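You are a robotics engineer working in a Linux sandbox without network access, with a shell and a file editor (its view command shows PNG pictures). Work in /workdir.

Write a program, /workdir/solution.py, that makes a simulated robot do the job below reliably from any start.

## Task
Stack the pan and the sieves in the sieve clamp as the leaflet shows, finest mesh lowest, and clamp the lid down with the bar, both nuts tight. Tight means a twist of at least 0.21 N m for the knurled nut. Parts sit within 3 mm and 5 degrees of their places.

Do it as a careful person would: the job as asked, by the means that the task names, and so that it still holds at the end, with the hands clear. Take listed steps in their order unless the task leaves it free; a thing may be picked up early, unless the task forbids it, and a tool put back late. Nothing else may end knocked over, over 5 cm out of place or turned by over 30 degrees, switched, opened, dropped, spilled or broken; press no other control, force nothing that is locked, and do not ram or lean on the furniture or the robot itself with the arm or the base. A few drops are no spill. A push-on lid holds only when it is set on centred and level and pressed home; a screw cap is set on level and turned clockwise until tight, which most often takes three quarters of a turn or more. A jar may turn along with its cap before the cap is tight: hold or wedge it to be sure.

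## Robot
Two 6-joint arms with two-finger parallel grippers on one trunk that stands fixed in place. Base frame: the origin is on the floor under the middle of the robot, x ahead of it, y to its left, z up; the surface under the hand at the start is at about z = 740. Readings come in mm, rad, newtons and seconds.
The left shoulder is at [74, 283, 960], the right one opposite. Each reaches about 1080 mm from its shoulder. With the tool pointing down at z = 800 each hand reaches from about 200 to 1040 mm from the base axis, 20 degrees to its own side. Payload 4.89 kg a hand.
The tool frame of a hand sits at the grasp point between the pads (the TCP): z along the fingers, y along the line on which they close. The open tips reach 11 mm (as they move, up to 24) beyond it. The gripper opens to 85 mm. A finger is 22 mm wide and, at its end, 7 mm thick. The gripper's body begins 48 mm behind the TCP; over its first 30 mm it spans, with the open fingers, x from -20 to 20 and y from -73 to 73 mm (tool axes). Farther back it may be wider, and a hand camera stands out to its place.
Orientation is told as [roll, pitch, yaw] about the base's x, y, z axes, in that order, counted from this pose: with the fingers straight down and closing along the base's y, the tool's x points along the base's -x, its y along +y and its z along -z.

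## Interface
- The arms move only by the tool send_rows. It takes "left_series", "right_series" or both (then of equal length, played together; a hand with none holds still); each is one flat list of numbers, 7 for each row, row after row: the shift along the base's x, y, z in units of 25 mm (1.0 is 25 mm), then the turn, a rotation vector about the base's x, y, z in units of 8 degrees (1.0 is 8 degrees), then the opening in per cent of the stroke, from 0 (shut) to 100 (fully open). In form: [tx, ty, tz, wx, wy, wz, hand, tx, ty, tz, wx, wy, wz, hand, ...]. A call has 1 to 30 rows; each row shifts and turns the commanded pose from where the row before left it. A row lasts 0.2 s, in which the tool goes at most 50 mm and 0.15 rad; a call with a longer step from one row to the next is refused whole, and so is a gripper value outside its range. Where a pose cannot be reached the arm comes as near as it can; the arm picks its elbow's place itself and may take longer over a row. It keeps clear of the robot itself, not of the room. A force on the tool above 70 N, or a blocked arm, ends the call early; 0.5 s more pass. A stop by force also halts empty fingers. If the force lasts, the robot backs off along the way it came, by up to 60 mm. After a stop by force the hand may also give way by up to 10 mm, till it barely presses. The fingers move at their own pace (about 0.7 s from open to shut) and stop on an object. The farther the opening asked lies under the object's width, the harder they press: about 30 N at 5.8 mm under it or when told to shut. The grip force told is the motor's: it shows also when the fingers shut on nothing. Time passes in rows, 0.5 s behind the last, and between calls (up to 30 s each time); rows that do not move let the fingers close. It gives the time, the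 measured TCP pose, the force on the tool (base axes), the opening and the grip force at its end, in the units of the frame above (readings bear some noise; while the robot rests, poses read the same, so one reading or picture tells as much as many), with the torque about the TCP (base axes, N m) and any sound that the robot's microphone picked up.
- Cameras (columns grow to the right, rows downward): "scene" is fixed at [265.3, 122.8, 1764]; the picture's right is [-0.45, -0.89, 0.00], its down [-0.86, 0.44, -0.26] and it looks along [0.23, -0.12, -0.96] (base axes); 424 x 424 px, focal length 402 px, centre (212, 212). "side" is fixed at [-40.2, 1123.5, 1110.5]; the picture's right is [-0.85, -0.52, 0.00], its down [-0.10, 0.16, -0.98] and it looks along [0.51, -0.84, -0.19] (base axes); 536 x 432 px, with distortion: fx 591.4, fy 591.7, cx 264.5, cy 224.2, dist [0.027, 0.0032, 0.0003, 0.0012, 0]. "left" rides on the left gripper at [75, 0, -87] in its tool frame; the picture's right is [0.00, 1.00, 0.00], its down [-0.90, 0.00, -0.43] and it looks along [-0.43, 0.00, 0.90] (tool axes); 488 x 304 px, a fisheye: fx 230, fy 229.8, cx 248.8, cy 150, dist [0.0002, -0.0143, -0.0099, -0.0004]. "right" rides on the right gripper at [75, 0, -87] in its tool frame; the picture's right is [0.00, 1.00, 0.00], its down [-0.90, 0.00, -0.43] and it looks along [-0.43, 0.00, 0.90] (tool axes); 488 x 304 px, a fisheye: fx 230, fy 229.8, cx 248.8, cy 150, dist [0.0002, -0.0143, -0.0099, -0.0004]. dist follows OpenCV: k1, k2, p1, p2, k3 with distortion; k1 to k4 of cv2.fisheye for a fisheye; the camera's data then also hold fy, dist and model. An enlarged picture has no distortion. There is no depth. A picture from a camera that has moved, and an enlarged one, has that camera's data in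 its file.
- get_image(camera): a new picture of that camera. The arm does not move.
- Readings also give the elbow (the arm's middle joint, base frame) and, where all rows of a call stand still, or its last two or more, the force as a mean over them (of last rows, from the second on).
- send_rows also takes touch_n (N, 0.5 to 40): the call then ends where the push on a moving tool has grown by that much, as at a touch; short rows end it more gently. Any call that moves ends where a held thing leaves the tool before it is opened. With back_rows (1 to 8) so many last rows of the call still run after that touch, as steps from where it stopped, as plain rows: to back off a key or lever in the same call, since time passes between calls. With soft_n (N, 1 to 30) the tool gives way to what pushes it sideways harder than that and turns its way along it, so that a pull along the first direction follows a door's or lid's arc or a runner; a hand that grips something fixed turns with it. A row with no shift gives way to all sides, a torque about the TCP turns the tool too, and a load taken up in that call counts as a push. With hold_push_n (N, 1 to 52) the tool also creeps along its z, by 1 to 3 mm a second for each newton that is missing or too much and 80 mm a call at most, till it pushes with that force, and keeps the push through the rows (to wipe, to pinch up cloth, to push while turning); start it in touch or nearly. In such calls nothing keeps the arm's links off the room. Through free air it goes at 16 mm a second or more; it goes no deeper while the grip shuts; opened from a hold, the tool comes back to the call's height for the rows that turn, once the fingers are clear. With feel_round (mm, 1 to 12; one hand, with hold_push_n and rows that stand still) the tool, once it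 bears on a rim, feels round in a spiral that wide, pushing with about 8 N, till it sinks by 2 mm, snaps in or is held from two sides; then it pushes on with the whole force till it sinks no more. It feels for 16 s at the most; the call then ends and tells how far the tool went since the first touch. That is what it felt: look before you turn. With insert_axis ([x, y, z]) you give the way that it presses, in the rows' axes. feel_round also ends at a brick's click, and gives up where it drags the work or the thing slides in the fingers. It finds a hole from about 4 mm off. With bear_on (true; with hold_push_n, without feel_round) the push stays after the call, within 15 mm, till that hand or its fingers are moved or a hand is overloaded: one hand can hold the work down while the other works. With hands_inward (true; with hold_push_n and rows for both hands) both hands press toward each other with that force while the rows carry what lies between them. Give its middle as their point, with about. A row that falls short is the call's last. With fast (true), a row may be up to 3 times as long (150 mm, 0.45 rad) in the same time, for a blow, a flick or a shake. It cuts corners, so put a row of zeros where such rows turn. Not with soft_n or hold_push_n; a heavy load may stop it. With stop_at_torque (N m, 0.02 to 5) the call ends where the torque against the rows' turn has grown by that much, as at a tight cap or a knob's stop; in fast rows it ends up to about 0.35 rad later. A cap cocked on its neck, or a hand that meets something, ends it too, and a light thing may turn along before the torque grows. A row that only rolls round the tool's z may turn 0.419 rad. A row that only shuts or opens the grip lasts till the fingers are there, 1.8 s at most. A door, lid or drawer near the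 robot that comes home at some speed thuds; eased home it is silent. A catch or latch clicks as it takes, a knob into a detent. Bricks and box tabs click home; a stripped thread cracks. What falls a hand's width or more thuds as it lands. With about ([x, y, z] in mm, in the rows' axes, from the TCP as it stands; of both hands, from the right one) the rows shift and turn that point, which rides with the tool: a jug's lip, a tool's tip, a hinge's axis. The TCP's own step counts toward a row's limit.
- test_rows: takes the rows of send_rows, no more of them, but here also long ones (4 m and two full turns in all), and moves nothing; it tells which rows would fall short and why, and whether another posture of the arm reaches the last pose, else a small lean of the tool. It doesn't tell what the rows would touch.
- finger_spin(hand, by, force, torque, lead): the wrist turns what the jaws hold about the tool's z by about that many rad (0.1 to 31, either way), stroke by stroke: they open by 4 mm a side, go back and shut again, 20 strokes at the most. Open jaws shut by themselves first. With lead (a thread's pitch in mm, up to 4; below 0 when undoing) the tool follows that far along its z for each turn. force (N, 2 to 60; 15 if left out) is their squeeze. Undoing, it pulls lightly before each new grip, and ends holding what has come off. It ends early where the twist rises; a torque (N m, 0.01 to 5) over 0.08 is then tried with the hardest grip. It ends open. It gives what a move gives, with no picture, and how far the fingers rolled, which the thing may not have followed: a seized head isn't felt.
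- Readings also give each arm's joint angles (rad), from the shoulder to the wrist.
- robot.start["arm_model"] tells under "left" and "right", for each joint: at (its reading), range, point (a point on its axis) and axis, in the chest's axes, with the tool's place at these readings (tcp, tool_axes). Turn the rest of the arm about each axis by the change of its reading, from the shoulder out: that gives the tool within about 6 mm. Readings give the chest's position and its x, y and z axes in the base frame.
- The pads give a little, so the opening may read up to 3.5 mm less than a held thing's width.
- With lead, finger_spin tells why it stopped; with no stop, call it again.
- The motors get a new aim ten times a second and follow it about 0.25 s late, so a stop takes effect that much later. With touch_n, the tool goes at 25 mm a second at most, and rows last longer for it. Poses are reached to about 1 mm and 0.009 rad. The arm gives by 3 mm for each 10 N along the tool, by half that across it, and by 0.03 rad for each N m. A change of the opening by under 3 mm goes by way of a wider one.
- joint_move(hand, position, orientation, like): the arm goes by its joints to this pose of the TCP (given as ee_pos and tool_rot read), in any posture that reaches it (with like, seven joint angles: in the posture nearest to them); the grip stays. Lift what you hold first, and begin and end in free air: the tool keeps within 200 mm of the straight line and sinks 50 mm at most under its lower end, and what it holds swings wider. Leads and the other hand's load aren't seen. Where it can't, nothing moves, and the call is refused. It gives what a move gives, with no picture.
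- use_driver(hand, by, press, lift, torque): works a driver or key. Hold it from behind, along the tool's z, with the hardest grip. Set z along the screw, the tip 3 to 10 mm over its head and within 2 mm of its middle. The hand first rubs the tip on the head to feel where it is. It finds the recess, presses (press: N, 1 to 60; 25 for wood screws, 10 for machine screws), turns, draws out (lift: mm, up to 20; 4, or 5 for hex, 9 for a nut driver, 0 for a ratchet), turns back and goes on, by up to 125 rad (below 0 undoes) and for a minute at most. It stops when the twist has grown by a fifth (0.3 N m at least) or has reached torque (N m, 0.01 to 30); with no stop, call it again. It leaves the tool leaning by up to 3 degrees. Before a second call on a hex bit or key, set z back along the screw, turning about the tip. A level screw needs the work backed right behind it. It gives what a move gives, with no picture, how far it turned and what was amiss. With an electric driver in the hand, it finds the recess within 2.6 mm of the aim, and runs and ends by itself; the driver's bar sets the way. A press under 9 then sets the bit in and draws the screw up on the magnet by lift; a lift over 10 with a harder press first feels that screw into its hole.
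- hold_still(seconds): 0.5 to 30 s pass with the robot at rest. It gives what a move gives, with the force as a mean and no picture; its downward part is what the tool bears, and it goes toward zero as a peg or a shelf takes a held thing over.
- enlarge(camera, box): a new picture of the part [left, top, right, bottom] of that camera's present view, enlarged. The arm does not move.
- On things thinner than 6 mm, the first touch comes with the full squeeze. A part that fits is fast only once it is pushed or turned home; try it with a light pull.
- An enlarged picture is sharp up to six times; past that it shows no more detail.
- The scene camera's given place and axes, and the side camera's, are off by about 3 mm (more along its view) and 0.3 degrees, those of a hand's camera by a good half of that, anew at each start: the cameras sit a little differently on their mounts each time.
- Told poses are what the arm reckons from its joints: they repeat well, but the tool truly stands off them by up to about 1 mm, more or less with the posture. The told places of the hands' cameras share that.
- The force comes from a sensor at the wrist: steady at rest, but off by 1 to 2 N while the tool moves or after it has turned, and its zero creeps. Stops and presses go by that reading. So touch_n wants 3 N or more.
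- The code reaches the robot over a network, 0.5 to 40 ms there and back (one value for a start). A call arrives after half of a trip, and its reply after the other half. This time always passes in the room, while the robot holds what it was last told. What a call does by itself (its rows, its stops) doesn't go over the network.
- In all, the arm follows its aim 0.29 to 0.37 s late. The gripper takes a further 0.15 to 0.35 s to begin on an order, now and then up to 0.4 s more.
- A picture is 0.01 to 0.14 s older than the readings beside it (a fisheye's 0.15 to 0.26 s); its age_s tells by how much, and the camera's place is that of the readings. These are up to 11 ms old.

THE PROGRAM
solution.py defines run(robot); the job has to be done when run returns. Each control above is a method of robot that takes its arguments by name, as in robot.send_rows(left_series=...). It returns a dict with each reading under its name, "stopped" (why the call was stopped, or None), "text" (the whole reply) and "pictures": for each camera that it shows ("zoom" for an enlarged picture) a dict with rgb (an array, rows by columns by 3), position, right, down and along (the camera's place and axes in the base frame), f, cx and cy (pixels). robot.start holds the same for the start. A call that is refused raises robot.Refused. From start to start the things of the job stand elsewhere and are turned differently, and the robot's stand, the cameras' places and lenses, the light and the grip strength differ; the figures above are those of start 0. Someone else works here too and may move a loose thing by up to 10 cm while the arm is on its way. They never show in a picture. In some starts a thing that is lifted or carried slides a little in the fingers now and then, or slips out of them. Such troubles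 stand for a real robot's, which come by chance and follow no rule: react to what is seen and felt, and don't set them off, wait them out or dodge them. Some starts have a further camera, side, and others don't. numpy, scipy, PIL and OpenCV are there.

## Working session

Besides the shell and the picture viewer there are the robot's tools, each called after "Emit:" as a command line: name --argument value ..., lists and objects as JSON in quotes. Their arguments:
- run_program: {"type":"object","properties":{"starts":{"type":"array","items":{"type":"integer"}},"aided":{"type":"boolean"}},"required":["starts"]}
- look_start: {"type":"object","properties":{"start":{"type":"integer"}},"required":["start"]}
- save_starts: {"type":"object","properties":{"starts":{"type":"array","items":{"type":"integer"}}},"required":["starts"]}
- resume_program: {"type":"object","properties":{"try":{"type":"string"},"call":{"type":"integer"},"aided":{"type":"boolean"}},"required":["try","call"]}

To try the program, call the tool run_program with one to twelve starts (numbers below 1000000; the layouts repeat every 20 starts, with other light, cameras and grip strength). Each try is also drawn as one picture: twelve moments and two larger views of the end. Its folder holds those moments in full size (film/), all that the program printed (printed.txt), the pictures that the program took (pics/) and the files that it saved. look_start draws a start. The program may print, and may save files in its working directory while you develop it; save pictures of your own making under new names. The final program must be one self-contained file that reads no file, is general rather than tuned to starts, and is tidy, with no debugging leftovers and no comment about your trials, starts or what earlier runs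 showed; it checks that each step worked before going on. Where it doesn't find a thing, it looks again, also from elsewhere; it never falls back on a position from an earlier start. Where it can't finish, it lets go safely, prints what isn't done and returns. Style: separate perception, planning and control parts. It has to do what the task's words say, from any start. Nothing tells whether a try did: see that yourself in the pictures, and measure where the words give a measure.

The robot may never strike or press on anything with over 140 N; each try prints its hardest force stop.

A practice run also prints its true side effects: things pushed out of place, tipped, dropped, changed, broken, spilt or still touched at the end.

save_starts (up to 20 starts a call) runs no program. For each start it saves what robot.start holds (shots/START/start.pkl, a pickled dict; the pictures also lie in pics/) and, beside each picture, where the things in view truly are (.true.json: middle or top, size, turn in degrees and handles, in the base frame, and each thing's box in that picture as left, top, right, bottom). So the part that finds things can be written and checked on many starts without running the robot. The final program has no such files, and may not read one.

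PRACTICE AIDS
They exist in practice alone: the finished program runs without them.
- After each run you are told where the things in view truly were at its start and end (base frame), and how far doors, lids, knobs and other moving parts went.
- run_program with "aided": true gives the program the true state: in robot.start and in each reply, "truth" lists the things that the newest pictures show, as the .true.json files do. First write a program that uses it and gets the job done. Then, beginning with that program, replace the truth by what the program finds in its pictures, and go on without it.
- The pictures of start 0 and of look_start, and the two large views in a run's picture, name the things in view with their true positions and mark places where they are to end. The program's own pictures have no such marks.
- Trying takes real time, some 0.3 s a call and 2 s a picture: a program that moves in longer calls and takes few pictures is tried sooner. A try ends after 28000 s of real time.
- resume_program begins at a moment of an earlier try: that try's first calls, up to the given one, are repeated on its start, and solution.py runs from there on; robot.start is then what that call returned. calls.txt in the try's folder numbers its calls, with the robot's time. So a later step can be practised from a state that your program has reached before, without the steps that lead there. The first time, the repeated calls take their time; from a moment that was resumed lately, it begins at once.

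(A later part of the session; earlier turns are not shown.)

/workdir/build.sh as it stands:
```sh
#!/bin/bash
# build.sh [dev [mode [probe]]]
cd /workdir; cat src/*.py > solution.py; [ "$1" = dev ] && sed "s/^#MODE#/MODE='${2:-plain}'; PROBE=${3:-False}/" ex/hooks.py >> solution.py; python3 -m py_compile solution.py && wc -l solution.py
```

```bash
cd /workdir; cat src/50_planning.py
```

```text
# ======================================================================================
# Planning
# ======================================================================================

class Bench:
    """What is known of the table, which stands in a corner of the room, and of the things on it."""

    def __init__(self, table):
        self.table = table
        self.leaflet = None
        self.frames = {}    # the loose things whose places are known
        self.surveyed = {}  # those known only from the scene camera, as it saw them
        self.stacked = []   # the parts that are in the clamp
        self.setbacks = 0   # in the step that is under way
        self.rng = np.random.default_rng(0)

    def whim(self):
        """A random merit that grows with the setbacks, so that a step is not tried again in the same way."""
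        return 3 * self.setbacks * self.rng.normal()

    def note(self, name, frame):
        """Enter a place measured from near by. It also tells how far the scene camera is off there."""
        seen = self.surveyed.pop(name, None)
        if seen and frame.tilt < TOPPLED_TILT:
            error = (frame.p - seen.p) * [1, 1, 0]
            self.frames.update({other: place.shifted(error) for other, place in self.surveyed.items()
                                if other in self.frames})
        self.frames = {other: place for other, place in self.frames.items()     # no thing is known by two names
                       if KINDS[other] is not KINDS[name] or np.linalg.norm(place.p - frame.p) > 18}
        self.frames[name] = frame

    def seat(self, name):
        return self.frames["clamp"] @ SEATS[name]

    def is_seated(self, name):
        """Whether a part lies on its seat; a nut may be anywhere along the thread."""
        error = self.seat(name).inverse() @ self.frames[name]
        if name in NUTS:
            return np.linalg.norm(error.p + UP * NUT_TRAVEL / 2) < 8 and error.tilt < 8 * DEG
        turned = 0 if name == "lid" else abs(wrap(error.yaw, np.pi))
        return np.linalg.norm(error.p) < 3 and max(error.tilt, turned) < 4.5 * DEG

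    def ground(self, point):
        """The height of the table under a point, or of the tray or the clamp's plate that lies there."""
        for name in ("clamp", *TRAYS):
            frame, floor = self.frames.get(name), KINDS[name].shape.solids[0]
            if frame and (np.abs(frame.to_local(point)[:2]) < floor.size).all():
                return frame.p[2] + floor.z1
        return TABLE_Z

    def rod_tip(self, point):
        """The shape and the frame of the tip of the rod that is nearer to this point."""
        side = np.sign(self.frames["clamp"].to_local(point)[0]) or 1
        shape = ROD_TIP_IN_BAR if "bar" in self.stacked else ROD_TIP
        return shape, self.frames["clamp"] @ Frame.upright(side * ROD_X, 0, ROD_HEIGHT)

    def taken_places(self):
        return [frame.p for name, frame in self.frames.items() if name not in TRAYS]

    def loaded_clamp(self):
        """The clamp's shape with what is in it."""
        load = [replace(solid, z0=solid.z0 + SEATS[name].p[2], z1=solid.z1 + SEATS[name].p[2],
                        x=SEATS[name].p[0]) for name in self.stacked for solid in KINDS[name].shape.solids]
        return replace(CLAMP, solids=CLAMP.solids + load)

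    def shape(self, name):
        return self.loaded_clamp() if name == "clamp" else KINDS[name].shape

    def blockers(self, but):
        """The tall things that may hide others in a picture."""
        tall = [(LEAFLET, self.leaflet)] if self.leaflet else []
        if "clamp" in self.frames and but != "clamp":
            tall.append((self.loaded_clamp(), self.frames["clamp"]))
        return tall

    def obstacles(self, but=()):
        """(solid, frame, weight): a distance from the solid counts that many times."""
        far, side, _ = TABLE_HALF
        found = [(Solid((far, side), -40, 0), self.table, 8),
                 (Solid((168, 600), 0, 800), Frame.upright(0, 0, 0), 2),    # the robot's stand
                 (Solid((500, 3000), -740, 2000, x=far + 490), self.table, 1),
                 (Solid((3000, 500), -740, 2000, y=-side - 497), self.table, 1)]
        if self.leaflet:
            found.append((LEAFLET_BULK, self.leaflet, 0.7))
        else:
            found.append((Solid((120, side), 0, 270, x=far - 120), self.table, 1))
        if "clamp" not in self.frames:
            found.append((Solid((far - 110, side), 0, 215, x=110), self.table, 1))
        for name, frame in self.frames.items():
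            if name in TRAYS:
                floor, *rims = TRAY.solids
                found += [(floor, frame, 8)] + [(rim, frame, 1) for rim in rims]
            elif name not in but:
                found += [(solid, frame, 1) for solid in self.shape(name).solids]
        return found

    def travel_obstacles(self):
        """The obstacles, and the layer over the table in which a loose thing may lie unnoticed."""
        return self.obstacles() + [(Solid(TABLE_HALF[:2], 0, 36), self.table, 2)]

    def free_spots(self, kind):
        """Points of the bare table with room for a thing of this kind and the fingers round it."""
        room = kind.radius + 45
        axes = (np.arange(-half + room, half - room, 30) for half in TABLE_HALF[:2])
        spots = self.table.to_world([(x, y, 0) for x, y in itertools.product(*axes)])
        gaps = [solid.distance(frame.to_local(spots)) for solid, frame, _ in self.obstacles()[1:]]
        return spots[np.min(gaps, 0) > room]


def gripper_balls(opening):
    """Balls (x, y, z, radius) that fill the gripper, in its own frame."""
    tip, pad = -tip_reach(opening), opening / 2
    balls = [(0, 0, 85, 38), (0, 0, 125, 40), (0, 0, 165, 40), (0, 0, 205, 42),
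             (-81, 0, 100, 22), (-52, 0, 110, 18), (38, 0, 100, 22)]
    for side in (-1, 1):
        balls += [(x, side * (pad + 3.5), tip + 3.5, 3.5) for x in (-8, 0, 8)]
        balls += [(x, side * (pad + 6.5), tip + z, 7) for x in (-4.5, 4.5) for z in (13, 24, 35)]
        balls += [(0, side * (pad + 16), tip + 52, 15), (0, side * 60, 58, 16), (0, side * 55, 82, 18)]
        balls += [(x, side * (pad / 2 + 10), tip + 62, 13) for x in (-8, 8)]
    return np.array(balls, float)


def closing_balls(kind):
    """Balls that fill what the gripper sweeps as it shuts on a thing, and a margin inside its pads."""
    shut = gripper_balls(kind.width)
    inside = shut - np.outer(np.sign(shut[:, 1]), [0, 7, 0, 0])
    return np.vstack([gripper_balls(kind.opening), shut, inside[inside[:, 3] < 4]])


def load_balls(kind, hold):
    """Balls that stand for a held thing."""
    points = hold.to_world(kind.shape.edges(-UP * 1e4)[0][::4])
    return np.column_stack([points, np.full(len(points), 5.0)])


class Arm:
    """The kinematics of one arm, with its elbow up."""
    STRETCH_MARGIN, FOLD_LIMIT, ROLL_LIMIT = 8.0, 2.75, 2.95

    def __init__(self, model, chest):
        base, shoulder, _, elbow, first, second, _ = chest.to_world(model["point"])
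        to_tcp, across = chest.to_world(model["tcp"]) - second, chest.R @ model["axis"][1]
        self.base = base
        self.shoulder_offset, self.forearm_offset, self.tool_offset = ([shoulder, first, second] - base) @ across
        self.upper = np.linalg.norm(np.cross(elbow - shoulder, across))
        self.fore = np.linalg.norm(np.cross(first - elbow, across))
        self.wrist = abs(to_tcp @ chest.R @ model["axis"][5])
        self.tool = np.sqrt(to_tcp @ to_tcp - self.wrist ** 2)
        self.neighbour = []     # the other arm at rest, as obstacles

    def azimuth(self, wrists):
        d = wrists - self.base
        reach = np.maximum(np.hypot(d[..., 0], d[..., 1]), abs(self.tool_offset))
        return np.arctan2(d[..., 1], d[..., 0]) - np.arcsin(self.tool_offset / reach)

    def unwound_yaw(self, pose):
        """The pose's yaw, in the turn in which the wrist's roll can take it."""
        azimuth = self.azimuth(pose.raised(self.tool).p)
        return azimuth + wrap(pose.yaw - azimuth)

    def posture(self, p, R):
        """For each of many poses, whether it can be reached, and balls that fill the arm from the shoulder on."""
        wrist = p + self.tool * R[:, :, 2]
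        azimuth = self.azimuth(wrist)
        radial = np.stack([np.cos(azimuth), np.sin(azimuth), 0 * azimuth], 1)
        across = np.cross(UP, radial)
        outward = unit(np.cross(across, R[:, :, 2]))
        second = wrist - self.wrist * outward
        first = second + (self.forearm_offset - self.tool_offset) * across
        out, up = ((first - self.base) * radial).sum(1), first[:, 2] - self.base[2]
        span = np.hypot(out, up)
        fold = np.arccos(np.clip((span ** 2 - self.upper ** 2 - self.fore ** 2) / (2 * self.upper * self.fore), -1, 1))
        lift = np.arctan2(up, out) + np.arctan2(self.fore * np.sin(fold), self.upper + self.fore * np.cos(fold))
        link = self.upper * (np.cos(lift)[:, None] * radial + np.sin(lift)[:, None] * UP)
        elbow = self.base + link + self.forearm_offset * across
        roll = np.arctan2((R[:, :, 1] * outward).sum(1), (R[:, :, 0] * outward).sum(1))
        reachable = ((span < self.upper + self.fore - self.STRETCH_MARGIN) & (fold < self.FOLD_LIMIT)
                     & (np.abs(roll) < self.ROLL_LIMIT) & (out > 40))
        outboard = -np.sign(self.tool_offset) * across
        balls = [(self.base + self.shoulder_offset * across + link * share, 65) for share in (0, 0.33, 0.67, 1)]
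        balls += [(elbow + (first - elbow) * share, 45) for share in np.linspace(0.15, 0.9, 6)]
        balls += [(elbow + 5 * outboard, 62), (first + 10 * outboard, 45), ((first + second) / 2, 45),
                  (second - 15 * outward, 48), (second + 45 * outward, 45), (wrist + 12 * R[:, :, 2], 48)]
        return reachable, np.stack([np.column_stack([c, np.full(len(p), r)]) for c, r in balls], 1)

    def as_obstacles(self, pose):
        """What the other arm has to keep off while this one is at a pose."""
        upper_arm = self.posture(pose.p[None], pose.R[None])[1][0, :4]
        upper_arm[:, 3] += (20, 20, 80, 80)     # the robot keeps its elbows well apart
        links = [(Solid(radius, -radius, radius), Frame(np.array(centre)), 1) for *centre, radius in upper_arm]
        return links + [(Solid((45, 70), -10, 290), pose, 1)]

    def sweep(self, start, goal, stride=15.0, swing=0.15):
        """Positions and orientations along the way from one pose to another, both included."""
        a, b = (np.array([*pose.p, *lean_to(pose.axis)[:2], self.unwound_yaw(pose)]) for pose in (start, goal))
        count = int(max(np.linalg.norm((b - a)[:3]) / stride, np.linalg.norm((b - a)[3:]) / swing)) + 2
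        way = np.linspace(a, b, count)
        return way[:, :3], turn(way[:, 3:] * [1, 1, 0]) @ turn(way[:, 3:] * UP)


class Planner:
    """Judges poses and ways for one arm, with the gripper and its load given as balls."""
    AMPLE, OUT_OF_REACH, SHOULDER_RADIUS = 30.0, -1e4, 92.0

    def __init__(self, arm, body, obstacles):
        self.arm, self.body, self.obstacles = arm, body, obstacles + arm.neighbour

    def clearances(self, p, R):
        """The room round the arm at each pose, up to what is ample; far below zero out of reach."""
        reachable, arm = self.arm.posture(p, R)
        if not reachable.all():
            return np.where(reachable, 0.0, self.OUT_OF_REACH)
        hand = p[:, None] + self.body[:, :3] @ R.transpose(0, 2, 1)
        room = np.full(len(p), self.AMPLE)
        for joint in (self.arm.base, arm[:, :1, :3]):
            gaps = np.linalg.norm(hand - joint, axis=2) - self.body[:, 3] - self.SHOULDER_RADIUS
            room = np.minimum(room, gaps.min(1))
        centres = np.concatenate([hand, arm[..., :3]], 1)
        radii = np.concatenate([self.body[:, 3], arm[0, :, 3]])
        middles = centres.mean(0)
        extents = np.linalg.norm(centres - middles, axis=2).max(0) + radii
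        for solid, frame, weight in self.obstacles:
            near = (solid.distance(frame.to_local(middles)) - extents) * weight < self.AMPLE
            if near.any():
                gaps = solid.distance(frame.to_local(centres[:, near])) - radii[near]
                room = np.minimum(room, weight * gaps.min(1))
        return room

    def clearance(self, start, goal=None):
        """The least room at a pose, or on the straight way between two."""
        return self.clearances(*self.arm.sweep(start, goal or start)).min()

    def detours(self, pose, asides):
        """Poses over this one, and nearer to or farther from the arm's base, by which it may be left or reached."""
        inward = unit((self.arm.base - pose.p) * [1, 1, 0])
        heights = [pose.p[2]] + [z for z in TABLE_Z + np.array([120, 180, 235, 275, 320]) if z > pose.p[2] + 15]
        poses = [pose.shifted(UP * (z - pose.p[2]) + inward * pull + np.cross(UP, inward) * aside)
                 for z, pull, aside in itertools.product(heights, (0, 40, 90, 220, -140), asides)]
        return poses + [via.levelled() for via in poses if pose.tilt > 0.1]

    def route(self, start, goal):
        """The corners of a short and roomy way from start to goal, or None."""
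        return self.route_by(start, goal, (0,)) or self.route_by(start, goal, (0, -150, -70, 70, 150))

    def route_by(self, start, goal, asides):
        rooms = [self.clearance(start), self.clearance(goal)]
        least = min([5.0] + [room for room in rooms if room > self.OUT_OF_REACH]) - 1
        if rooms[1] < 0:
            return None

        def cost(a, b):
            p, R = self.arm.sweep(a, b)
            room = self.clearances(p[1:], R[1:])
            if room.min() < least:
                return np.inf
            return np.linalg.norm(b.p - a.p) + 0.5 * ((self.AMPLE - room) ** 2).sum()

        exits = [(cost(start, via) if i else 0, via) for i, via in enumerate(self.detours(start, asides))]
        entries = [(cost(via, goal) if i else 0, via) for i, via in enumerate(self.detours(goal, asides))]
        pairs = [(out + into, np.linalg.norm(b.p - a.p), a, b) for out, a in exits for into, b in entries]
        best, corners = np.inf, None
        for ends, distance, a, b in sorted(pairs, key=lambda pair: pair[0] + pair[1]):
            if ends + distance >= best:
                break
            total = ends + cost(a, b)
            if total < best:
                best, corners = total, [a, b, goal]
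        return corners


APPROACH = 45.0         # the height of the straight way in to a grasp or down to the table
DRAG_OVERLAP = 10.0     # by which the fingers are narrower than a part that they press on
STEEPEST_GRASP, STEEPEST_RELEASE = 49 * DEG, 56 * DEG


def approach_to(pose):
    """The pose from which the hand goes straight along its fingers to this one."""
    return pose.raised(APPROACH / pose.axis[2])


def grasp_holds(kind, lean=0.0, depth=None):
    """The frames that a thing may have in the hand, the hand leaning about the pads' line."""
    depth, aside = (depth or kind.grip_depths[0]) - 6 * abs(np.sin(lean)), -5.6 * np.sin(lean)
    if np.cos(lean) < 0:    # it lies on its top, and only a corner of each pad gets down beside it
        depth, aside = 4.2, 10.6 * np.sin(lean)
    grasp = Frame(-UP * depth, turn([0, lean, 0])) @ Frame.upright(aside, 0, tip_reach(kind.width))
    yaws = (0, np.pi) if kind.period else np.arange(36) * 10 * DEG
    return [grasp.inverse().spun(yaw) for yaw in yaws]


def entry_over(bench, name, pose):
    """The pose over a placing pose at which the part clears the rods."""
    gap = 35 if name in NUTS else 14
    return pose.shifted(UP * (ROD_HEIGHT + gap + KINDS[name].height - SEATS[name].p[2]))


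def best_placing(bench, arm, name, hold):
    """(clearance, pose) of the hand that puts a part, held like this, on its seat; None if it can't."""
    kind = KINDS[name]
    if hold.tilt > (kind.tilt_noise if name in NUTS else 16 * DEG):
        return None
    body = np.vstack([gripper_balls(kind.width), gripper_balls(kind.opening)])
    obstacles = bench.obstacles(but=[name, "clamp"])
    if kind is SIEVE_KIND:
        obstacles += [(solid, bench.frames["clamp"], 1) for solid in RODS]
    planner = Planner(arm, body, obstacles)
    options = []
    for yaw in (0, np.pi) if kind in (SIEVE_KIND, BAR_KIND) else np.arange(8) * np.pi / 4:
        pose = bench.seat(name).spun(yaw) @ hold.inverse()
        room = planner.clearance(entry_over(bench, name, pose), pose)
        twist = abs(arm.unwound_yaw(pose) - arm.azimuth(pose.p))
        if room > 6:
            options.append((room - twist, pose))
    return max(options, key=lambda option: option[0], default=None)


def best_grasp(bench, arm, name, avoid=()):
    """(merit, hold) of the arm's best grasp of a loose part, or None.

    A grasp from which the part can go straight to its seat is worth more than any other.
    A toppled part is taken aslant, so that it can be set down a quarter turn nearer to upright.
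    Grasps within 25 degrees of the poses to avoid are passed over.
    """
    kind, frame = KINDS[name], bench.frames[name]
    planner = Planner(arm, closing_balls(kind), bench.obstacles(but=[name]))
    leans = np.array([0, 10, 20, 30]) * DEG
    if frame.tilt > TOPPLED_TILT:
        leans = frame.tilt + np.array([-45, -30, 30]) * DEG
    for lean in leans:
        options = []
        for hold, shallow in ((hold, depth != kind.grip_depths[0]) for depth in kind.grip_depths
                              for way in {lean, -lean} for hold in grasp_holds(kind, way, depth)):
            pose = frame @ hold.inverse()
            if pose.tilt > STEEPEST_GRASP or any(abs(wrap(pose.yaw - other.yaw, np.pi)) < 25 * DEG for other in avoid):
                continue
            room = planner.clearance(approach_to(pose), pose)
            if room > 0.5 and planner.clearance(pose, pose.shifted(UP * APPROACH)) > 0:
                twist = abs(arm.unwound_yaw(pose) - arm.azimuth(pose.p))
                hides_labels = kind is SIEVE_KIND and abs(wrap(hold.yaw, np.pi)) < 25 * DEG
                merit = 3 * min(room, 12) - twist - 20 * hides_labels - 15 * shallow + bench.whim()
                placing = best_placing(bench, arm, name, hold) if room > 1.5 else None
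                options.append((merit + (50 + min(placing[0], 20) if placing else 0), hold))
        if options:
            merit, hold = max(options, key=lambda option: option[0])
            return merit - 100 * lean, hold
    return None


def best_drag(bench, arm, name, arms):
    """(pose, shift) by which the fingertips, pressed on a part, slide it to where it can be grasped."""
    kind, frame = KINDS[name], bench.frames[name]
    obstacles, opening = bench.obstacles(but=[name]), kind.width - DRAG_OVERLAP
    planner = Planner(arm, gripper_balls(opening), obstacles)
    top = frame.raised(max(solid.z1 for solid in kind.shape.solids) + tip_reach(opening))
    poses = [top.spun(hold.yaw).levelled() for hold in grasp_holds(kind)]
    flanks = load_balls(kind, frame.raised(3))[:, :3]

    def gap(shift):
        return min(weight * solid.distance(place.to_local(flanks + shift)).min() for solid, place, weight in obstacles)

    trial, least = copy.copy(bench), min(gap(0) - 0.5, 3)
    for distance in (20, 35, 55, 80):
        options = []
        for shift in ring(distance, 0, 16):
            if all(gap(share * shift) > least for share in np.linspace(0, 1, distance // 3)):
                trial.frames = {**bench.frames, name: frame.shifted(shift)}
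                grasps = [grasp[0] for other in arms if (grasp := best_grasp(trial, other, name))]
                room, pose = max(((min(planner.clearance(pose.raised(APPROACH), pose),
                                       planner.clearance(pose, pose.shifted(shift))), pose) for pose in poses),
                                 key=lambda option: option[0])
                if max(grasps, default=0) > 20 and room > 1:
                    options.append((max(grasps), pose, shift))
        if options:
            return max(options, key=lambda option: option[0])[1:]
    return None


def viewpoint(bench, arm, point):
    """A roomy pose from which the hand's camera looks obliquely at this point, or None."""
    planner = Planner(arm, gripper_balls(FULL_OPENING), bench.obstacles())
    options = []
    for height, back, twist in itertools.product((100, 170, 240), (70, 130), np.arange(-3, 4) * 0.7):
        yaw = arm.azimuth(point) + twist
        pose = Frame.upright(*(point + UP * height - back * heading(yaw)), yaw)
        eye = pose.to_world(CAMERA_PLACE)
        hidden = sum(shape.hides(frame.to_local(point + ring(40, 0, 12)), frame.to_local(eye), 0).mean()
                     for shape, frame in bench.blockers(but=None))
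        room = planner.clearance(pose)
        if room > 8 and back < height + 20:
            options.append((room - 0.1 * (height + back) - 2 * abs(twist) - 100 * hidden + bench.whim(), pose))
    return max(options, key=lambda option: option[0], default=(0, None))[1]


def resting_pose(bench, arm, name, hold, arms):
    """The pose in which the hand sets a held part on the bare table, as near to upright as it can."""
    kind, obstacles = KINDS[name], bench.obstacles(but=[name])
    planner = Planner(arm, gripper_balls(kind.opening), obstacles)
    takers = [Planner(other, gripper_balls(FULL_OPENING), obstacles) for other in arms]
    handy = bench.frames["clamp"].p - [180, 0, 0] if "clamp" in bench.frames else bench.table.p
    spots = sorted(bench.free_spots(kind), key=lambda spot: np.linalg.norm(spot - handy) + 5 * bench.whim())
    rests = [(tilt, height) for tilt, height in kind.rests
             if abs(hold.tilt - tilt) < STEEPEST_RELEASE and abs(wrap(tilt, np.pi / 2)) < DEG]   # not on a slant
    for (tilt, height), spot in itertools.product(rests, spots):
        if all(taker.clearance(Frame.upright(*(spot + UP * 120))) > 20 for taker in takers):
            for twist in (0, 0.8, -0.8, 1.6, -1.6):
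                R = turn(UP * (arm.azimuth(spot) + twist)) @ turn(unit(lean_to(hold.axis)) * (tilt - hold.tilt))
                pose = Frame(spot + UP * height - R @ hold.p, R)
                if min(planner.clearance(end, pose) for end in (pose.shifted(UP * APPROACH), approach_to(pose))) > 3:
                    return pose
    return None
```

```bash
cd /workdir; cat src/60_hand.py
```

```text
# ======================================================================================
# Control: one hand
# ======================================================================================

class Setback(Exception):
    """A step did not work; it may be tried again."""


class Hand:
    """Moves one arm and takes its camera's pictures."""
    RESTS = {"left": Frame.upright(250, 500, 900, -np.pi / 2), "right": Frame.upright(250, -286, 900, np.pi / 2)}
    SETTLING_ROWS = 3
    STROKE = 1.2    # of one slow turn of a nut

    def __init__(self, robot, side):
        start = robot.start
        self.robot, self.side, self.reading = robot, side, start
        chest = Frame(np.array(start["chest position"]), np.array(start["chest axes"]).T)
        self.arm = Arm(start["arm_model"][side], chest)
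        self.rest = self.RESTS[side]
        self.lens = View(start["pictures"][side])
        self.lens.camera = self.pose.inverse() @ self.lens.camera
        self.opening = FULL_OPENING
        self.load = None    # the name of the held part
        self.hold = None    # its frame in the hand
        self.mishaps = 0    # the setbacks that it has had since a part was last taken up

    @property
    def pose(self):
        angles = self.reading[self.side + "_tool_rot"]
        return Frame(np.array(self.reading[self.side + "_ee_pos"]), Rotation.from_euler("xyz", angles).as_matrix())

    @property
    def width(self):
        return self.reading[self.side + "_width"]

    @property
    def torque(self):
        """About the vertical; positive while the hand turns something clockwise."""
        return self.reading[self.side + "_torque"][2]

    @property
    def held(self):
        return self.pose @ self.hold

    @property
    def eye(self):
        return self.pose.to_world(self.lens.camera.p)

    @property
    def favour(self):
        """Its merit beside the other hand: it is better for being out already, and worse for each mishap."""
        return 8 * (not self.is_at(self.rest)) - 40 * self.mishaps

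    def body(self):
        balls = gripper_balls(self.width)
        return np.vstack([balls, load_balls(KINDS[self.load], self.hold)]) if self.load else balls

    def send(self, steps, **options):
        """Run steps of [shift, turn] as rows. Returns why the robot stopped early, if it did."""
        grip = 100 * self.opening / FULL_OPENING
        rows = [[*(step[:3] / 25), *(step[3:] / (8 * DEG)), grip] for step in steps]
        for first in range(0, len(rows), 30):
            series = [float(value) for row in rows[first:first + 30] for value in row]
            self.reading = self.robot.send_rows(**{self.side + "_series": series}, **options)
            if self.load and self.width < KINDS[self.load].width - 6:
                name, self.load = self.load, None
                raise Setback(f"the {name} left the fingers")
            if self.reading["stopped"]:
                return self.reading["stopped"]
        return None

    def go(self, *corners, stride=40.0):
        """Go through these poses in straight lines, and come to rest at the last."""
        steps = []
        for start, goal in zip((self.pose, *corners), corners):
            p, R = self.arm.sweep(start, goal, stride, 0.13)
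            turns = Rotation.from_matrix(R[1:] @ R[:-1].transpose(0, 2, 1)).as_rotvec()
            steps += [*np.hstack([np.diff(p, axis=0), turns]), np.zeros(6)]
        stopped = self.send(steps + [np.zeros(6)] * self.SETTLING_ROWS)
        if stopped:
            raise Setback(f"the {self.side} arm was stopped: {stopped}")

    def travel(self, goal, obstacles):
        """Go to a pose by a way that keeps off the obstacles."""
        for _ in range(3):
            corners = Planner(self.arm, self.body(), obstacles).route(self.pose, goal)
            if corners is None:
                raise Setback(f"the {self.side} arm has no free way")
            self.go(*corners)
            if self.is_at(goal):
                return
        raise Setback(f"the {self.side} arm fell short")

    def is_at(self, pose):
        error = pose.inverse() @ self.pose
        return np.linalg.norm(error.p) < 4 and Rotation.from_matrix(error.R).magnitude() < 0.03

    def feel(self, shift, force):
        """Move slowly by this shift, or until the hand touches something with this force."""
        count = int(np.linalg.norm(shift) / 4) + 1
        self.send([np.append(shift / count, [0, 0, 0])] * count + [np.zeros(6)], touch_n=force)

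    def press(self, force, shift=(0, 0, 0), **options):
        """Push along the fingers with this force, while sliding by the shift."""
        count = max(5, int(np.linalg.norm(shift) / 3))
        self.send([np.append(shift, [0, 0, 0]) / count] * count, hold_push_n=force, **options)

    def set_opening(self, opening):
        changed = opening != self.opening or abs(opening - self.width) > 2
        self.opening, self.load = opening, None
        if changed:
            self.send([np.zeros(6)])

    def picture(self, box):
        reply = self.robot.enlarge(camera=self.side, box=[int(side) for side in box])
        return reply["pictures"]["zoom"]

    def look(self, points, radius, blockers=()):
        """An enlarged view of everything within this radius of the points."""
        around = np.reshape(points, (-1, 1, 3)) + radius * np.vstack([ring(1, 0, 12), UP, -UP])
        uv = self.lens.project(self.pose.to_local(around.reshape(-1, 3)))
        half = np.clip(np.ptp(uv, axis=0).max() / 2, 41, self.lens.size.min() / 2 - 1)
        middle = np.clip((uv.min(0) + uv.max(0)) / 2, half, self.lens.size - half)
        blockers = [*blockers, (gripper_shape(self.width), self.pose)]
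        return View(self.picture([*(middle - half), *(middle + half)]), self.pose @ self.lens.camera, blockers)

    def calibrate(self):
        """Find how the camera sits on the hand from how the open fingers appear in its picture."""
        self.set_opening(FULL_OPENING)
        view = self.look(self.pose.raised(20).p, 55)
        view.blockers = []
        fit = fit_shape(OPEN_FINGERS, self.pose, [view], leeway(xy=4, z=6, tilt=0.006, yaw=0.006))
        if fit.good(0.7):
            self.lens.camera = fit.frame.inverse() @ view.camera
        return fit.good(0.7)

    def spin(self, depth):
        """Screw what is between the fingers this far down its thread, or until it meets resistance."""
        self.load, angle = None, 2 * np.pi * depth / THREAD_PITCH
        while angle > 0.3:
            self.reading = self.robot.finger_spin(hand=self.side, by=float(min(angle, 30)), lead=THREAD_PITCH)
            stopped, rolled = self.reading["stopped"] or "", self.reading.get("fingers rolled", 0.0)
            self.opening, angle = self.width, angle - rolled
            if "twist" in stopped:
                return
            if stopped or rolled < 0.05:
                raise Setback(f"the nut could not be turned: {stopped}")

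    def twist(self, point, torque, strokes):
        """Turn the nut at this point slowly clockwise, stroke by stroke. Returns whether it took this torque."""
        opening = self.opening
        for _ in range(strokes):
            self.go(Frame.upright(*point, self.arm.azimuth(point) + self.STROKE / 2))
            unloaded = self.torque
            self.set_opening(0)
            if abs(self.width - NUT_KIND.width) > 4.5:
                raise Setback("the fingers did not close on the nut")
            rise = max(torque - (self.torque - unloaded), 0.05)
            stopped = self.send([np.append([0, 0, 0], -UP * self.STROKE / 30)] * 30, stop_at_torque=rise)
            self.set_opening(opening)
            if stopped and "torque" not in stopped:
                raise Setback(f"the nut could not be turned: {stopped}")
            if stopped:
                return True
        return False
```

```bash
cd /workdir; cat src/70_job.py
```

```text
# ======================================================================================
# Control: the job
# ======================================================================================

ATTEMPTS = 8
TIGHT_TORQUE = 0.22     # N m that a nut must take
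FULL_TORQUE = 0.4       # N m that it is given, unless the fingers slip before


class Job:
    def __init__(self, robot):
        self.robot = robot
        self.hands = [Hand(robot, side) for side in ("left", "right")]
        self.arms = [hand.arm for hand in self.hands]
        for hand, other in zip(self.hands, self.hands[::-1]):
            hand.arm.neighbour = other.arm.as_obstacles(other.rest)
        self.calibrated = [hand for hand in self.hands if hand.calibrate()]
        scene, *others = (View(robot.start["pictures"][camera]) for camera in ("scene", "left", "right"))
        self.bench = Bench(find_table(scene, others))
        self.overview = []          # the scene camera's latest views
        self.doubted = {"clamp"}    # things that are to be looked for anew
        self.misleading = []        # places at which the scene camera showed what was not there
        self.failed_grasps = []
        self.tight = set()

    # ---- Moving about ----

    def bring(self, hand, goal):
        """Take a hand to a pose, with the other one out of the way."""
        for other in self.hands:
            if other is not hand:
                self.park(other)
        hand.travel(goal, self.bench.travel_obstacles())

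    def park(self, hand):
        if not hand.is_at(hand.rest):
            hand.travel(hand.rest, self.bench.travel_obstacles())

    # ---- Finding things ----

    def survey(self):
        """Find all loose things anew, by the scene camera with the arms out of its way."""
        bench = self.bench
        for hand in self.hands:
            self.park(hand)
        whole = View(self.robot.get_image(camera="scene")["pictures"]["scene"])
        bench.leaflet = find_leaflet(whole, bench.table) or bench.leaflet
        tile = whole.size // 3 + 8
        corners = itertools.product(*(np.linspace(0, room, 3).astype(int) for room in whole.size - tile))
        boxes = [[int(side) for side in (*corner, *(corner + tile))] for corner in corners]
        self.overview = [View(self.robot.enlarge(camera="scene", box=box)["pictures"]["zoom"]) for box in boxes]
        bench.frames = {} if "clamp" in self.doubted else {"clamp": bench.frames["clamp"]}
        sought = self.missing()
        self.take_in(self.overview, self.misleading)
        bench.surveyed = {name: bench.frames[name] for name in sought if name in bench.frames}
        self.doubted.clear()

    def missing(self):
        elsewhere = [*self.bench.frames, *self.bench.stacked, *(hand.load for hand in self.hands)]
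        return [name for name in KINDS if name not in elsewhere]

    def take_in(self, views, barred=()):
        """Note where the views show things whose places are not known, the clamp first."""
        bench, own = self.bench, [list(view.blockers) for view in views]
        for names in (["clamp"], list(KINDS)):
            for view, blockers in zip(views, own):
                view.blockers = blockers + bench.blockers(but=None)
            wanted = [name for name in self.missing() if name in names]
            bench.frames.update(find_things(wanted, views, bench.table, [*bench.taken_places(), *barred]))

    def search_table(self, name):
        """Look for a thing that the scene camera does not show, from over the table."""
        for x, y in itertools.product((-260, -20), (-400, -130, 130, 400)):
            pose = Frame.upright(*self.bench.table.to_world([x, y, 290]))
            for hand in self.hands[::1 if pose.p[1] > 0 else -1]:
                if Planner(hand.arm, hand.body(), self.bench.obstacles()).clearance(pose) > 15:
                    self.bring(hand, pose)
                    self.take_in([hand.look(pose.p + [70, 0, -290], 280)])
                    break
            if name in self.bench.frames:
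                return
        raise self.not_there(name)

    def search_likely(self, name):
        """Look for a missing part in the clamp, and where the scene camera shows its colour."""
        bench = self.bench
        blots = find_blots(name, self.overview, bench.table, bench.taken_places()) if KINDS[name].toppled else []
        for frame in (bench.seat(name), *blots):
            bench.frames[name] = frame
            try:
                return self.inspect(name)
            except Setback:
                del bench.frames[name]
                self.doubted.discard(name)

    def ensure_known(self, name):
        if self.doubted & {"clamp", name}:
            self.survey()
        for wanted, look in (("clamp", self.search_table), (name, self.search_likely), (name, self.search_table)):
            if wanted in self.missing():
                look(wanted)

    def not_there(self, name):
        self.doubted.add(name)
        if name in self.bench.surveyed:
            self.misleading.append(self.bench.surveyed[name].p)
        return Setback(f"the {name} is not where it was looked for")

    def refit(self, name, view, spread):
        """Measure a thing that is within the spread of where it is thought to be."""
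        frame = self.bench.frames[name]
        spread[5] *= bool(KINDS[name].period or frame.tilt > TOPPLED_TILT)
        fit = fit_shape(self.bench.shape(name), frame, [view], spread)
        if name in PARTS:
            fit = lifted_onto(self.bench.ground, KINDS[name].shape, fit, view.camera.p)
        self.accept(name, fit, view)

    def accept(self, name, fit, view):
        """Note a thing's measured place, if the fit is a good one."""
        bench, kind = self.bench, KINDS[name]
        if not fit.good(0.55 if name == "clamp" else 0.65):
            raise self.not_there(name)
        frame = fit.frame.unrolled(8 * DEG * (name == "bar")).levelled(kind.tilt_noise)
        bench.note(name, turned_to_labels(frame, view) if kind is SIEVE_KIND else frame)

    def inspect(self, name):
        """Measure a loose part from near by, if possible with the hand that is to take it."""
        bench, kind = self.bench, KINDS[name]
        for hand in [hand for _, hand, _ in self.grasps(name)] + self.hands:
            pose = viewpoint(bench, hand.arm, bench.frames[name].p)
            if pose:
                self.bring(hand, pose)
                hand.set_opening(FULL_OPENING)
                if hand not in self.calibrated and hand.calibrate():
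                    self.calibrated.append(hand)
                view = hand.look(bench.frames[name].p, kind.radius + 35, bench.blockers(but=name))
                fit = fit_part(kind, bench.frames[name], view, bench.ground)
                on_seat = np.linalg.norm(fit.frame.p - bench.seat(name).raised(6).p) < 14
                if not on_seat and not has_colour(name, fit.frame, [view]):
                    raise self.not_there(name)
                return self.accept(name, fit, view)
        raise Setback(f"the {name} is out of reach")

    # ---- Picking up and setting down ----

    def grasps(self, name):
        """(merit, hand, hold) for each hand that can take a part, the best first."""
        options = [(grasp[0] + hand.favour, hand, grasp[1]) for hand in self.hands
                   if (grasp := best_grasp(self.bench, hand.arm, name, self.failed_grasps))]
        return sorted(options, key=lambda option: -option[0])

    def drag(self, name):
        """Slide a part that has no room round it to where it has."""
        bench, kind = self.bench, KINDS[name]
        self.failed_grasps = []
        if bench.frames[name].p[2] > TABLE_Z + 45 or bench.frames[name].tilt > TOPPLED_TILT:
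            self.doubted.add(name)
            raise Setback(f"the {name} can be neither grasped nor slid as it lies")
        for hand in self.hands:
            plan = best_drag(bench, hand.arm, name, self.arms)
            if plan:
                pose, shift = plan
                hand.set_opening(kind.width - DRAG_OVERLAP)
                self.bring(hand, pose.raised(APPROACH))
                hand.feel(-UP * (APPROACH + 6), 4)
                hand.press(6, shift)
                hand.go(hand.pose.raised(APPROACH), stride=15)
                bench.frames[name] = bench.frames[name].shifted(shift)
                return
        self.doubted.add(name)
        raise Setback(f"there is no room for the fingers round the {name}")

    def hover(self, name):
        """Take the best hand over a part. Returns the hand and the hold that it is to have."""
        bench, kind = self.bench, KINDS[name]
        self.inspect(name)
        for _ in range(4):
            if not (grasps := self.grasps(name)):
                self.drag(name)
                self.inspect(name)
                continue
            _, hand, hold = grasps[0]
            hand.set_opening(kind.opening)
            self.bring(hand, approach_to(bench.frames[name] @ hold.inverse()))
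            view = hand.look(bench.frames[name].p, kind.radius + 8, bench.blockers(but=name))
            self.refit(name, view, leeway(xy=3, z=4, tilt=0.04, yaw=0.03))
            if abs(wrap((bench.frames[name] @ hold.inverse()).yaw - hand.pose.yaw)) < 5 * DEG:
                return hand, hold
        raise Setback(f"no grasp of the {name} was found")

    def pick(self, name):
        """Take up a loose part and measure how it lies in the hand. Returns that hand."""
        bench, kind = self.bench, KINDS[name]
        hand, hold = self.hover(name)
        grasp = bench.frames[name] @ hold.inverse()
        hand.go(grasp.raised(APPROACH - 10))
        hand.feel(grasp.p - hand.pose.p, 5)
        if np.linalg.norm(grasp.p - hand.pose.p) > 2.5:
            self.failed_grasps.append(grasp)
            raise Setback(f"the fingers did not get down round the {name}")
        hand.set_opening(0)
        if abs(hand.width - kind.width) > 4.5:
            raise Setback(f"the fingers did not close on the {name}")
        hand.load, hand.hold = name, hold
        del bench.frames[name]
        self.failed_grasps = []
        for each in self.hands:
            each.mishaps = 0
        hand.go(hand.pose.shifted(UP * APPROACH), stride=12)
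        self.measure_hold(hand)
        return hand

    def measure_hold(self, hand, view=None):
        """Find how the held part lies in the hand now. The pads leave it free only in their own plane."""
        kind = KINDS[hand.load]
        view = (view or hand.look(hand.held.p, kind.radius + 6)).within(hand.pose)
        for slide, swing in ((3, 0.05), (12, 0.4)):
            spread = np.array([slide, 1, slide, 0, swing, 0.01 * bool(kind.period)])
            fit = fit_shape(kind.shape, hand.hold, [view], spread)
            if fit.good(0.75):
                hold = fit.frame.levelled(kind.tilt_noise)
                hand.hold = turned_to_labels(hold, view) if kind is SIEVE_KIND else hold
                return
        raise Setback(f"the {hand.load} cannot be made out in the hand")

    def release(self, hand):
        """Open the fingers round the held part and draw them up clear of it."""
        hand.set_opening(KINDS[hand.load].opening)
        hand.go(approach_to(hand.pose), stride=15)

    def set_aside(self, hand):
        """Set the held part on the bare table, from where it can be taken up better."""
        bench, name = self.bench, hand.load
        pose = resting_pose(bench, hand.arm, name, hand.hold, self.arms)
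        if pose is None:
            raise Setback(f"there is no free place for the {name}")
        self.bring(hand, pose.shifted(UP * APPROACH))
        hand.feel(-UP * (APPROACH + 8), 4)
        if hand.pose.p[2] > pose.p[2] + 10:
            self.doubted.add(name)
            raise Setback(f"something lies where the {name} was to be set down")
        bench.frames[name] = pose @ hand.hold
        self.release(hand)

    # ---- Putting parts into the clamp ----

    def placing(self, hand):
        option = best_placing(self.bench, hand.arm, hand.load, hand.hold)
        if option is None:
            raise Setback(f"the {hand.load} cannot be put in as it is held")
        return option[1]

    def doubt_stack(self, trouble):
        """A setback that may lie with the topmost part in the clamp, which is therefore seen to again."""
        del self.bench.stacked[-1:]
        return Setback(trouble)

    def check_clamp(self, hand):
        """Measure the clamp from above: by its plate, then more finely by the tip of the nearer rod."""
        bench = self.bench
        held = [(KINDS[hand.load].shape, hand.held)] if hand.load else []
        _, tip = bench.rod_tip(hand.eye)
        view = hand.look(np.vstack([bench.frames["clamp"].p + ring(95, 0, 8), tip.p]), 20, held)
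        self.refit("clamp", view, leeway(xy=14, yaw=0.06))
        offset = sight(*bench.rod_tip(hand.eye), view)
        if offset is not None:
            bench.frames["clamp"] = bench.frames["clamp"].shifted(offset)

    def sight_seat(self, hand):
        """How far the held part's seat is off its expected place. The hold is measured in the same picture."""
        bench, name, kind = self.bench, hand.load, KINDS[hand.load]
        if name in NUTS or name == "bar":
            shape, mark, radius = *bench.rod_tip(bench.seat(name).p if name in NUTS else hand.eye), 12
        elif name == "pan":
            shape, mark, radius = CLAMP, bench.frames["clamp"], 50
        else:
            shape, mark, radius = SIEVE, bench.seat(bench.stacked[-1]), 40
        view = hand.look(np.vstack([mark.p + ring(radius, 0, 8), hand.held.p + ring(kind.radius - 6, 0, 8)]), 8)
        self.measure_hold(hand, view)
        view.blockers.append((kind.shape, hand.held))
        offset = sight(shape, mark, view)
        if offset is None:
            raise self.doubt_stack(f"the seat of the {name} cannot be made out")
        if shape is SIEVE:   # the play is used to keep the stack on the clamp's axis
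            offset -= unit(offset) * min(np.linalg.norm(offset), NEST_PLAY)
        return offset

    def insert(self, hand):
        """Put the held part on its seat, still holding it."""
        bench, name = self.bench, hand.load
        aside = np.zeros(3)
        entry = entry_over(bench, name, self.placing(hand))
        if name == "bar":   # it would hide the rods from the camera
            aside = entry.R[:, 1] * 32 * np.sign(entry.R[:, 1] @ (hand.arm.base - entry.p))
        self.bring(hand, entry.shifted(aside))
        self.check_clamp(hand)
        drop = ROD_HEIGHT - BAR_TOP + 12 if name == "bar" else NEST_DEPTH
        for _ in range(3):
            entry = entry_over(bench, name, self.placing(hand)).shifted(aside)
            over = self.placing(hand).shifted(aside + UP * (drop + (14 if name == "bar" else 33)))
            hand.go(*([entry, over] if hand.pose.p[2] > over.p[2] + 10 else [over]))
            offset = self.sight_seat(hand)
            pose = self.placing(hand).shifted(offset)
            hand.go(pose.shifted(UP * (drop + 12)), pose.shifted(UP * (drop + 3)), stride=15)
            hand.feel(-UP * (drop + 5), 5)
            hand.press(8)
            if hand.pose.p[2] - pose.p[2] > 2.5:
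                hand.press(8, feel_round=2.5)
            if -5 < hand.pose.p[2] - pose.p[2] < 2.5:
                return
            hand.go(hand.pose.shifted(UP * (drop + 6)), stride=12)
        raise self.doubt_stack(f"the {name} does not come to rest at the height of its seat")

    def check_seated(self, hand, name):
        """Look whether a part that was let go sits where it should; if it doesn't, it is loose again."""
        bench = self.bench
        bench.frames[name] = bench.seat(name)
        self.refit(name, hand.look(bench.seat(name).p, KINDS[name].radius + 8), leeway(xy=5, z=6, tilt=0.12, yaw=0.03))
        if not bench.is_seated(name):
            raise Setback(f"the {name} sits askew")

    def fetch(self, name):
        """Get a part into a hand in a way that suits its seat. Returns that hand."""
        hand = next((hand for hand in self.hands if hand.load), None)
        for _ in range(6):
            hand = hand or self.pick(name)
            if hand.mishaps < 2 and best_placing(self.bench, hand.arm, name, hand.hold):
                return hand
            self.set_aside(hand)
            hand = None
        raise Setback(f"the {name} could not be taken in a way that suits its seat")

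    def install(self, name):
        bench = self.bench
        for hand in self.hands:
            if hand.load not in (None, name):
                self.set_aside(hand)
        self.ensure_known(name)
        if not (name in bench.frames and bench.is_seated(name)):
            hand = self.fetch(name)
            self.insert(hand)
            if name in NUTS:
                self.run_down(hand, name)
            else:
                self.release(hand)
                self.check_seated(hand, name)
        bench.frames.pop(name, None)
        bench.stacked.append(name)

    def stack_up_to(self, name):
        while name not in self.bench.stacked:
            self.install(PARTS[len(self.bench.stacked)])

    # ---- The nuts ----

    def find_nut(self, hand, name):
        """From over a nut on its rod, measure it. Returns its frame and its height over the bar."""
        middle = self.bench.seat(name).raised(-NUT_TRAVEL / 2)
        fit = fit_shape(NUT, middle, [hand.look(middle.p, 32)], leeway(xy=4, z=NUT_TRAVEL))
        if not fit.good():
            raise self.not_there(name)
        return fit.frame, fit.frame.p[2] - middle.p[2] + NUT_TRAVEL / 2

    def run_down(self, hand, name):
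        """Screw a nut from the rod's tip to just over the bar."""
        over = hand.pose.raised(APPROACH - NUT_TRAVEL)
        hand.spin(NUT_TRAVEL - 0.3)
        hand.go(hand.pose.raised(APPROACH), over, stride=15)
        self.find_nut(hand, name)

    def hover_at_rod(self, name):
        """Take the best hand over a nut on its rod. Returns the hand and the hold that it is to have."""
        bench = self.bench
        options = [(placing[0] + hand.favour, placing[1], hand) for hand in self.hands
                   if (placing := best_placing(bench, hand.arm, name, grasp_holds(NUT_KIND)[0]))]
        if not options:
            raise Setback(f"the {name} is out of reach")
        _, pose, hand = max(options, key=lambda option: option[0])
        hand.set_opening(NUT_KIND.opening)
        self.bring(hand, pose.raised(APPROACH - 8))
        return hand, pose.inverse() @ bench.seat(name)

    def tighten(self, name):
        self.tight.discard(name)
        self.ensure_known("clamp")
        hand, hold = self.hover_at_rod(name)
        if self.bench.setbacks:
            self.check_clamp(hand)
        nut, gap = self.find_nut(hand, name)
        grasp = nut @ hold.inverse()
        hand.go(grasp.raised(20))
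        hand.feel(grasp.p - hand.pose.p, 5)
        if np.linalg.norm(grasp.p - hand.pose.p) > 4:
            raise Setback(f"the fingers did not get down round the {name}")
        hand.spin(gap - 1)
        tight = hand.twist(grasp.p, TIGHT_TORQUE, strokes=10)
        if tight:
            hand.twist(grasp.p, FULL_TORQUE, strokes=3)
        hand.go(hand.pose.raised(APPROACH), stride=15)
        _, gap = self.find_nut(hand, name)
        if not tight or gap > 2.5:
            raise Setback(f"the {name} is not tight on the bar")
        self.tight.add(name)

    # ---- The whole ----

    def back_off(self):
        """After a setback, get the hands free of whatever they touch."""
        for hand in self.hands:
            if not hand.is_at(hand.rest):
                hand.mishaps += 1
                if not hand.load and hand.opening < hand.width - 3:
                    hand.set_opening(min(hand.width + 10, FULL_OPENING))
                hand.go(hand.pose.shifted(UP * 25), stride=12)
        self.doubted.update(name for name in self.missing() if name in PARTS)

    def persist(self, step, name):
        """Do a step, and do it again after a setback. Returns whether it worked in the end."""
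        for attempt in range(ATTEMPTS):
            self.bench.setbacks = attempt
            try:
                if attempt:
                    self.back_off()
                step(name)
                return True
            except (Setback, self.robot.Refused) as setback:
                print(f"{name}: {setback}")
        return False

    def work(self):
        """Stack the parts in their order and, if they are all in, tighten the nuts by turns."""
        if all(self.persist(self.stack_up_to, name) for name in PARTS):
            for name in NUTS[::-1] * 2:
                self.persist(self.tighten, name)

    def leave(self, side):
        """Set down what a hand still holds, and take it away from the work."""
        hand = next(hand for hand in self.hands if hand.side == side)
        if hand.load:
            self.set_aside(hand)
        self.park(hand)

    def undone(self):
        return ([f"the {name} is not in the clamp" for name in PARTS if name not in self.bench.stacked]
                + [f"the {name} is not tight" for name in NUTS if name not in self.tight])


def run(robot):
    job = Job(robot)
    try:
        job.work()
    finally:
        for hand in job.hands:
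            job.persist(job.leave, hand.side)
        print("Not done: " + "; ".join(job.undone()) if job.undone() else "Done.")
```

```bash
cd /workdir; ./build.sh; tail -12 solution.py; grep -n "open(\|imwrite\|pickle\|truth" solution.py; python3 -m pyflakes solution.py 2>&1 | head; cat ex/sum.py; ls
```

```text
1779 solution.py
        return ([f"the {name} is not in the clamp" for name in PARTS if name not in self.bench.stacked]
                + [f"the {name} is not tight" for name in NUTS if name not in self.tight])


def run(robot):
    job = Job(robot)
    try:
        job.work()
    finally:
        for hand in job.hands:
            job.persist(job.leave, hand.side)
        print("Not done: " + "; ".join(job.undone()) if job.undone() else "Done.")
python3.13: No module named pyflakes
import sys,glob,re,collections
for d in sorted(glob.glob(f'/workdir/runs/{sys.argv[1]}*')):
    T=open(d+'/printed.txt').read().split('\n'); print('=====',d.split('/')[-1])
    low=collections.defaultdict(list); out=[]
    for l in T:
        m=re.match(r'\s+fit#(\d+) (\S+) (\S+) .* sup ([\d.]+)/(\d+)',l)
        if m: low[m[2].replace('<g','').replace('refit<','')+':'+m[3]].append((float(m[4]),int(m[1]))); continue
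        if re.match(r'(install|pick|insert|tighten|back_off|-----)|\s+(go|open|feel|hold|known|offset|press \{\})|^\.?$',l): continue
        out.append(l[:95].strip() if not l.startswith('    spin') else ' '.join(l.split()[:5]))
    o=[]
    for l in out:
        l=re.sub(r' real \d+$','',l)
        l=l.replace('np.float64','').replace('is not where it was looked for','NOTTHERE').replace('first nut','n1').replace('second nut','n2')
        if l.startswith(('PROBE','TRUE','gap','spin ((35')): continue
        l=re.sub(r'(\d\.\d\d)\d+',r'\1',l)
        o.append(l)
    print(' | '.join(o)[:int(sys.argv[2]) if len(sys.argv)>2 else 1500])
    print('  low:',' '.join(f"{k} {min(v)[0]}#{min(v)[1]}" for k,v in low.items() if min(v)[0]<0.85))
__pycache__
build.sh
dev.py
ex
pics
runs
sheet.py
shots
solution.py
src
start0
truth.py
v
```

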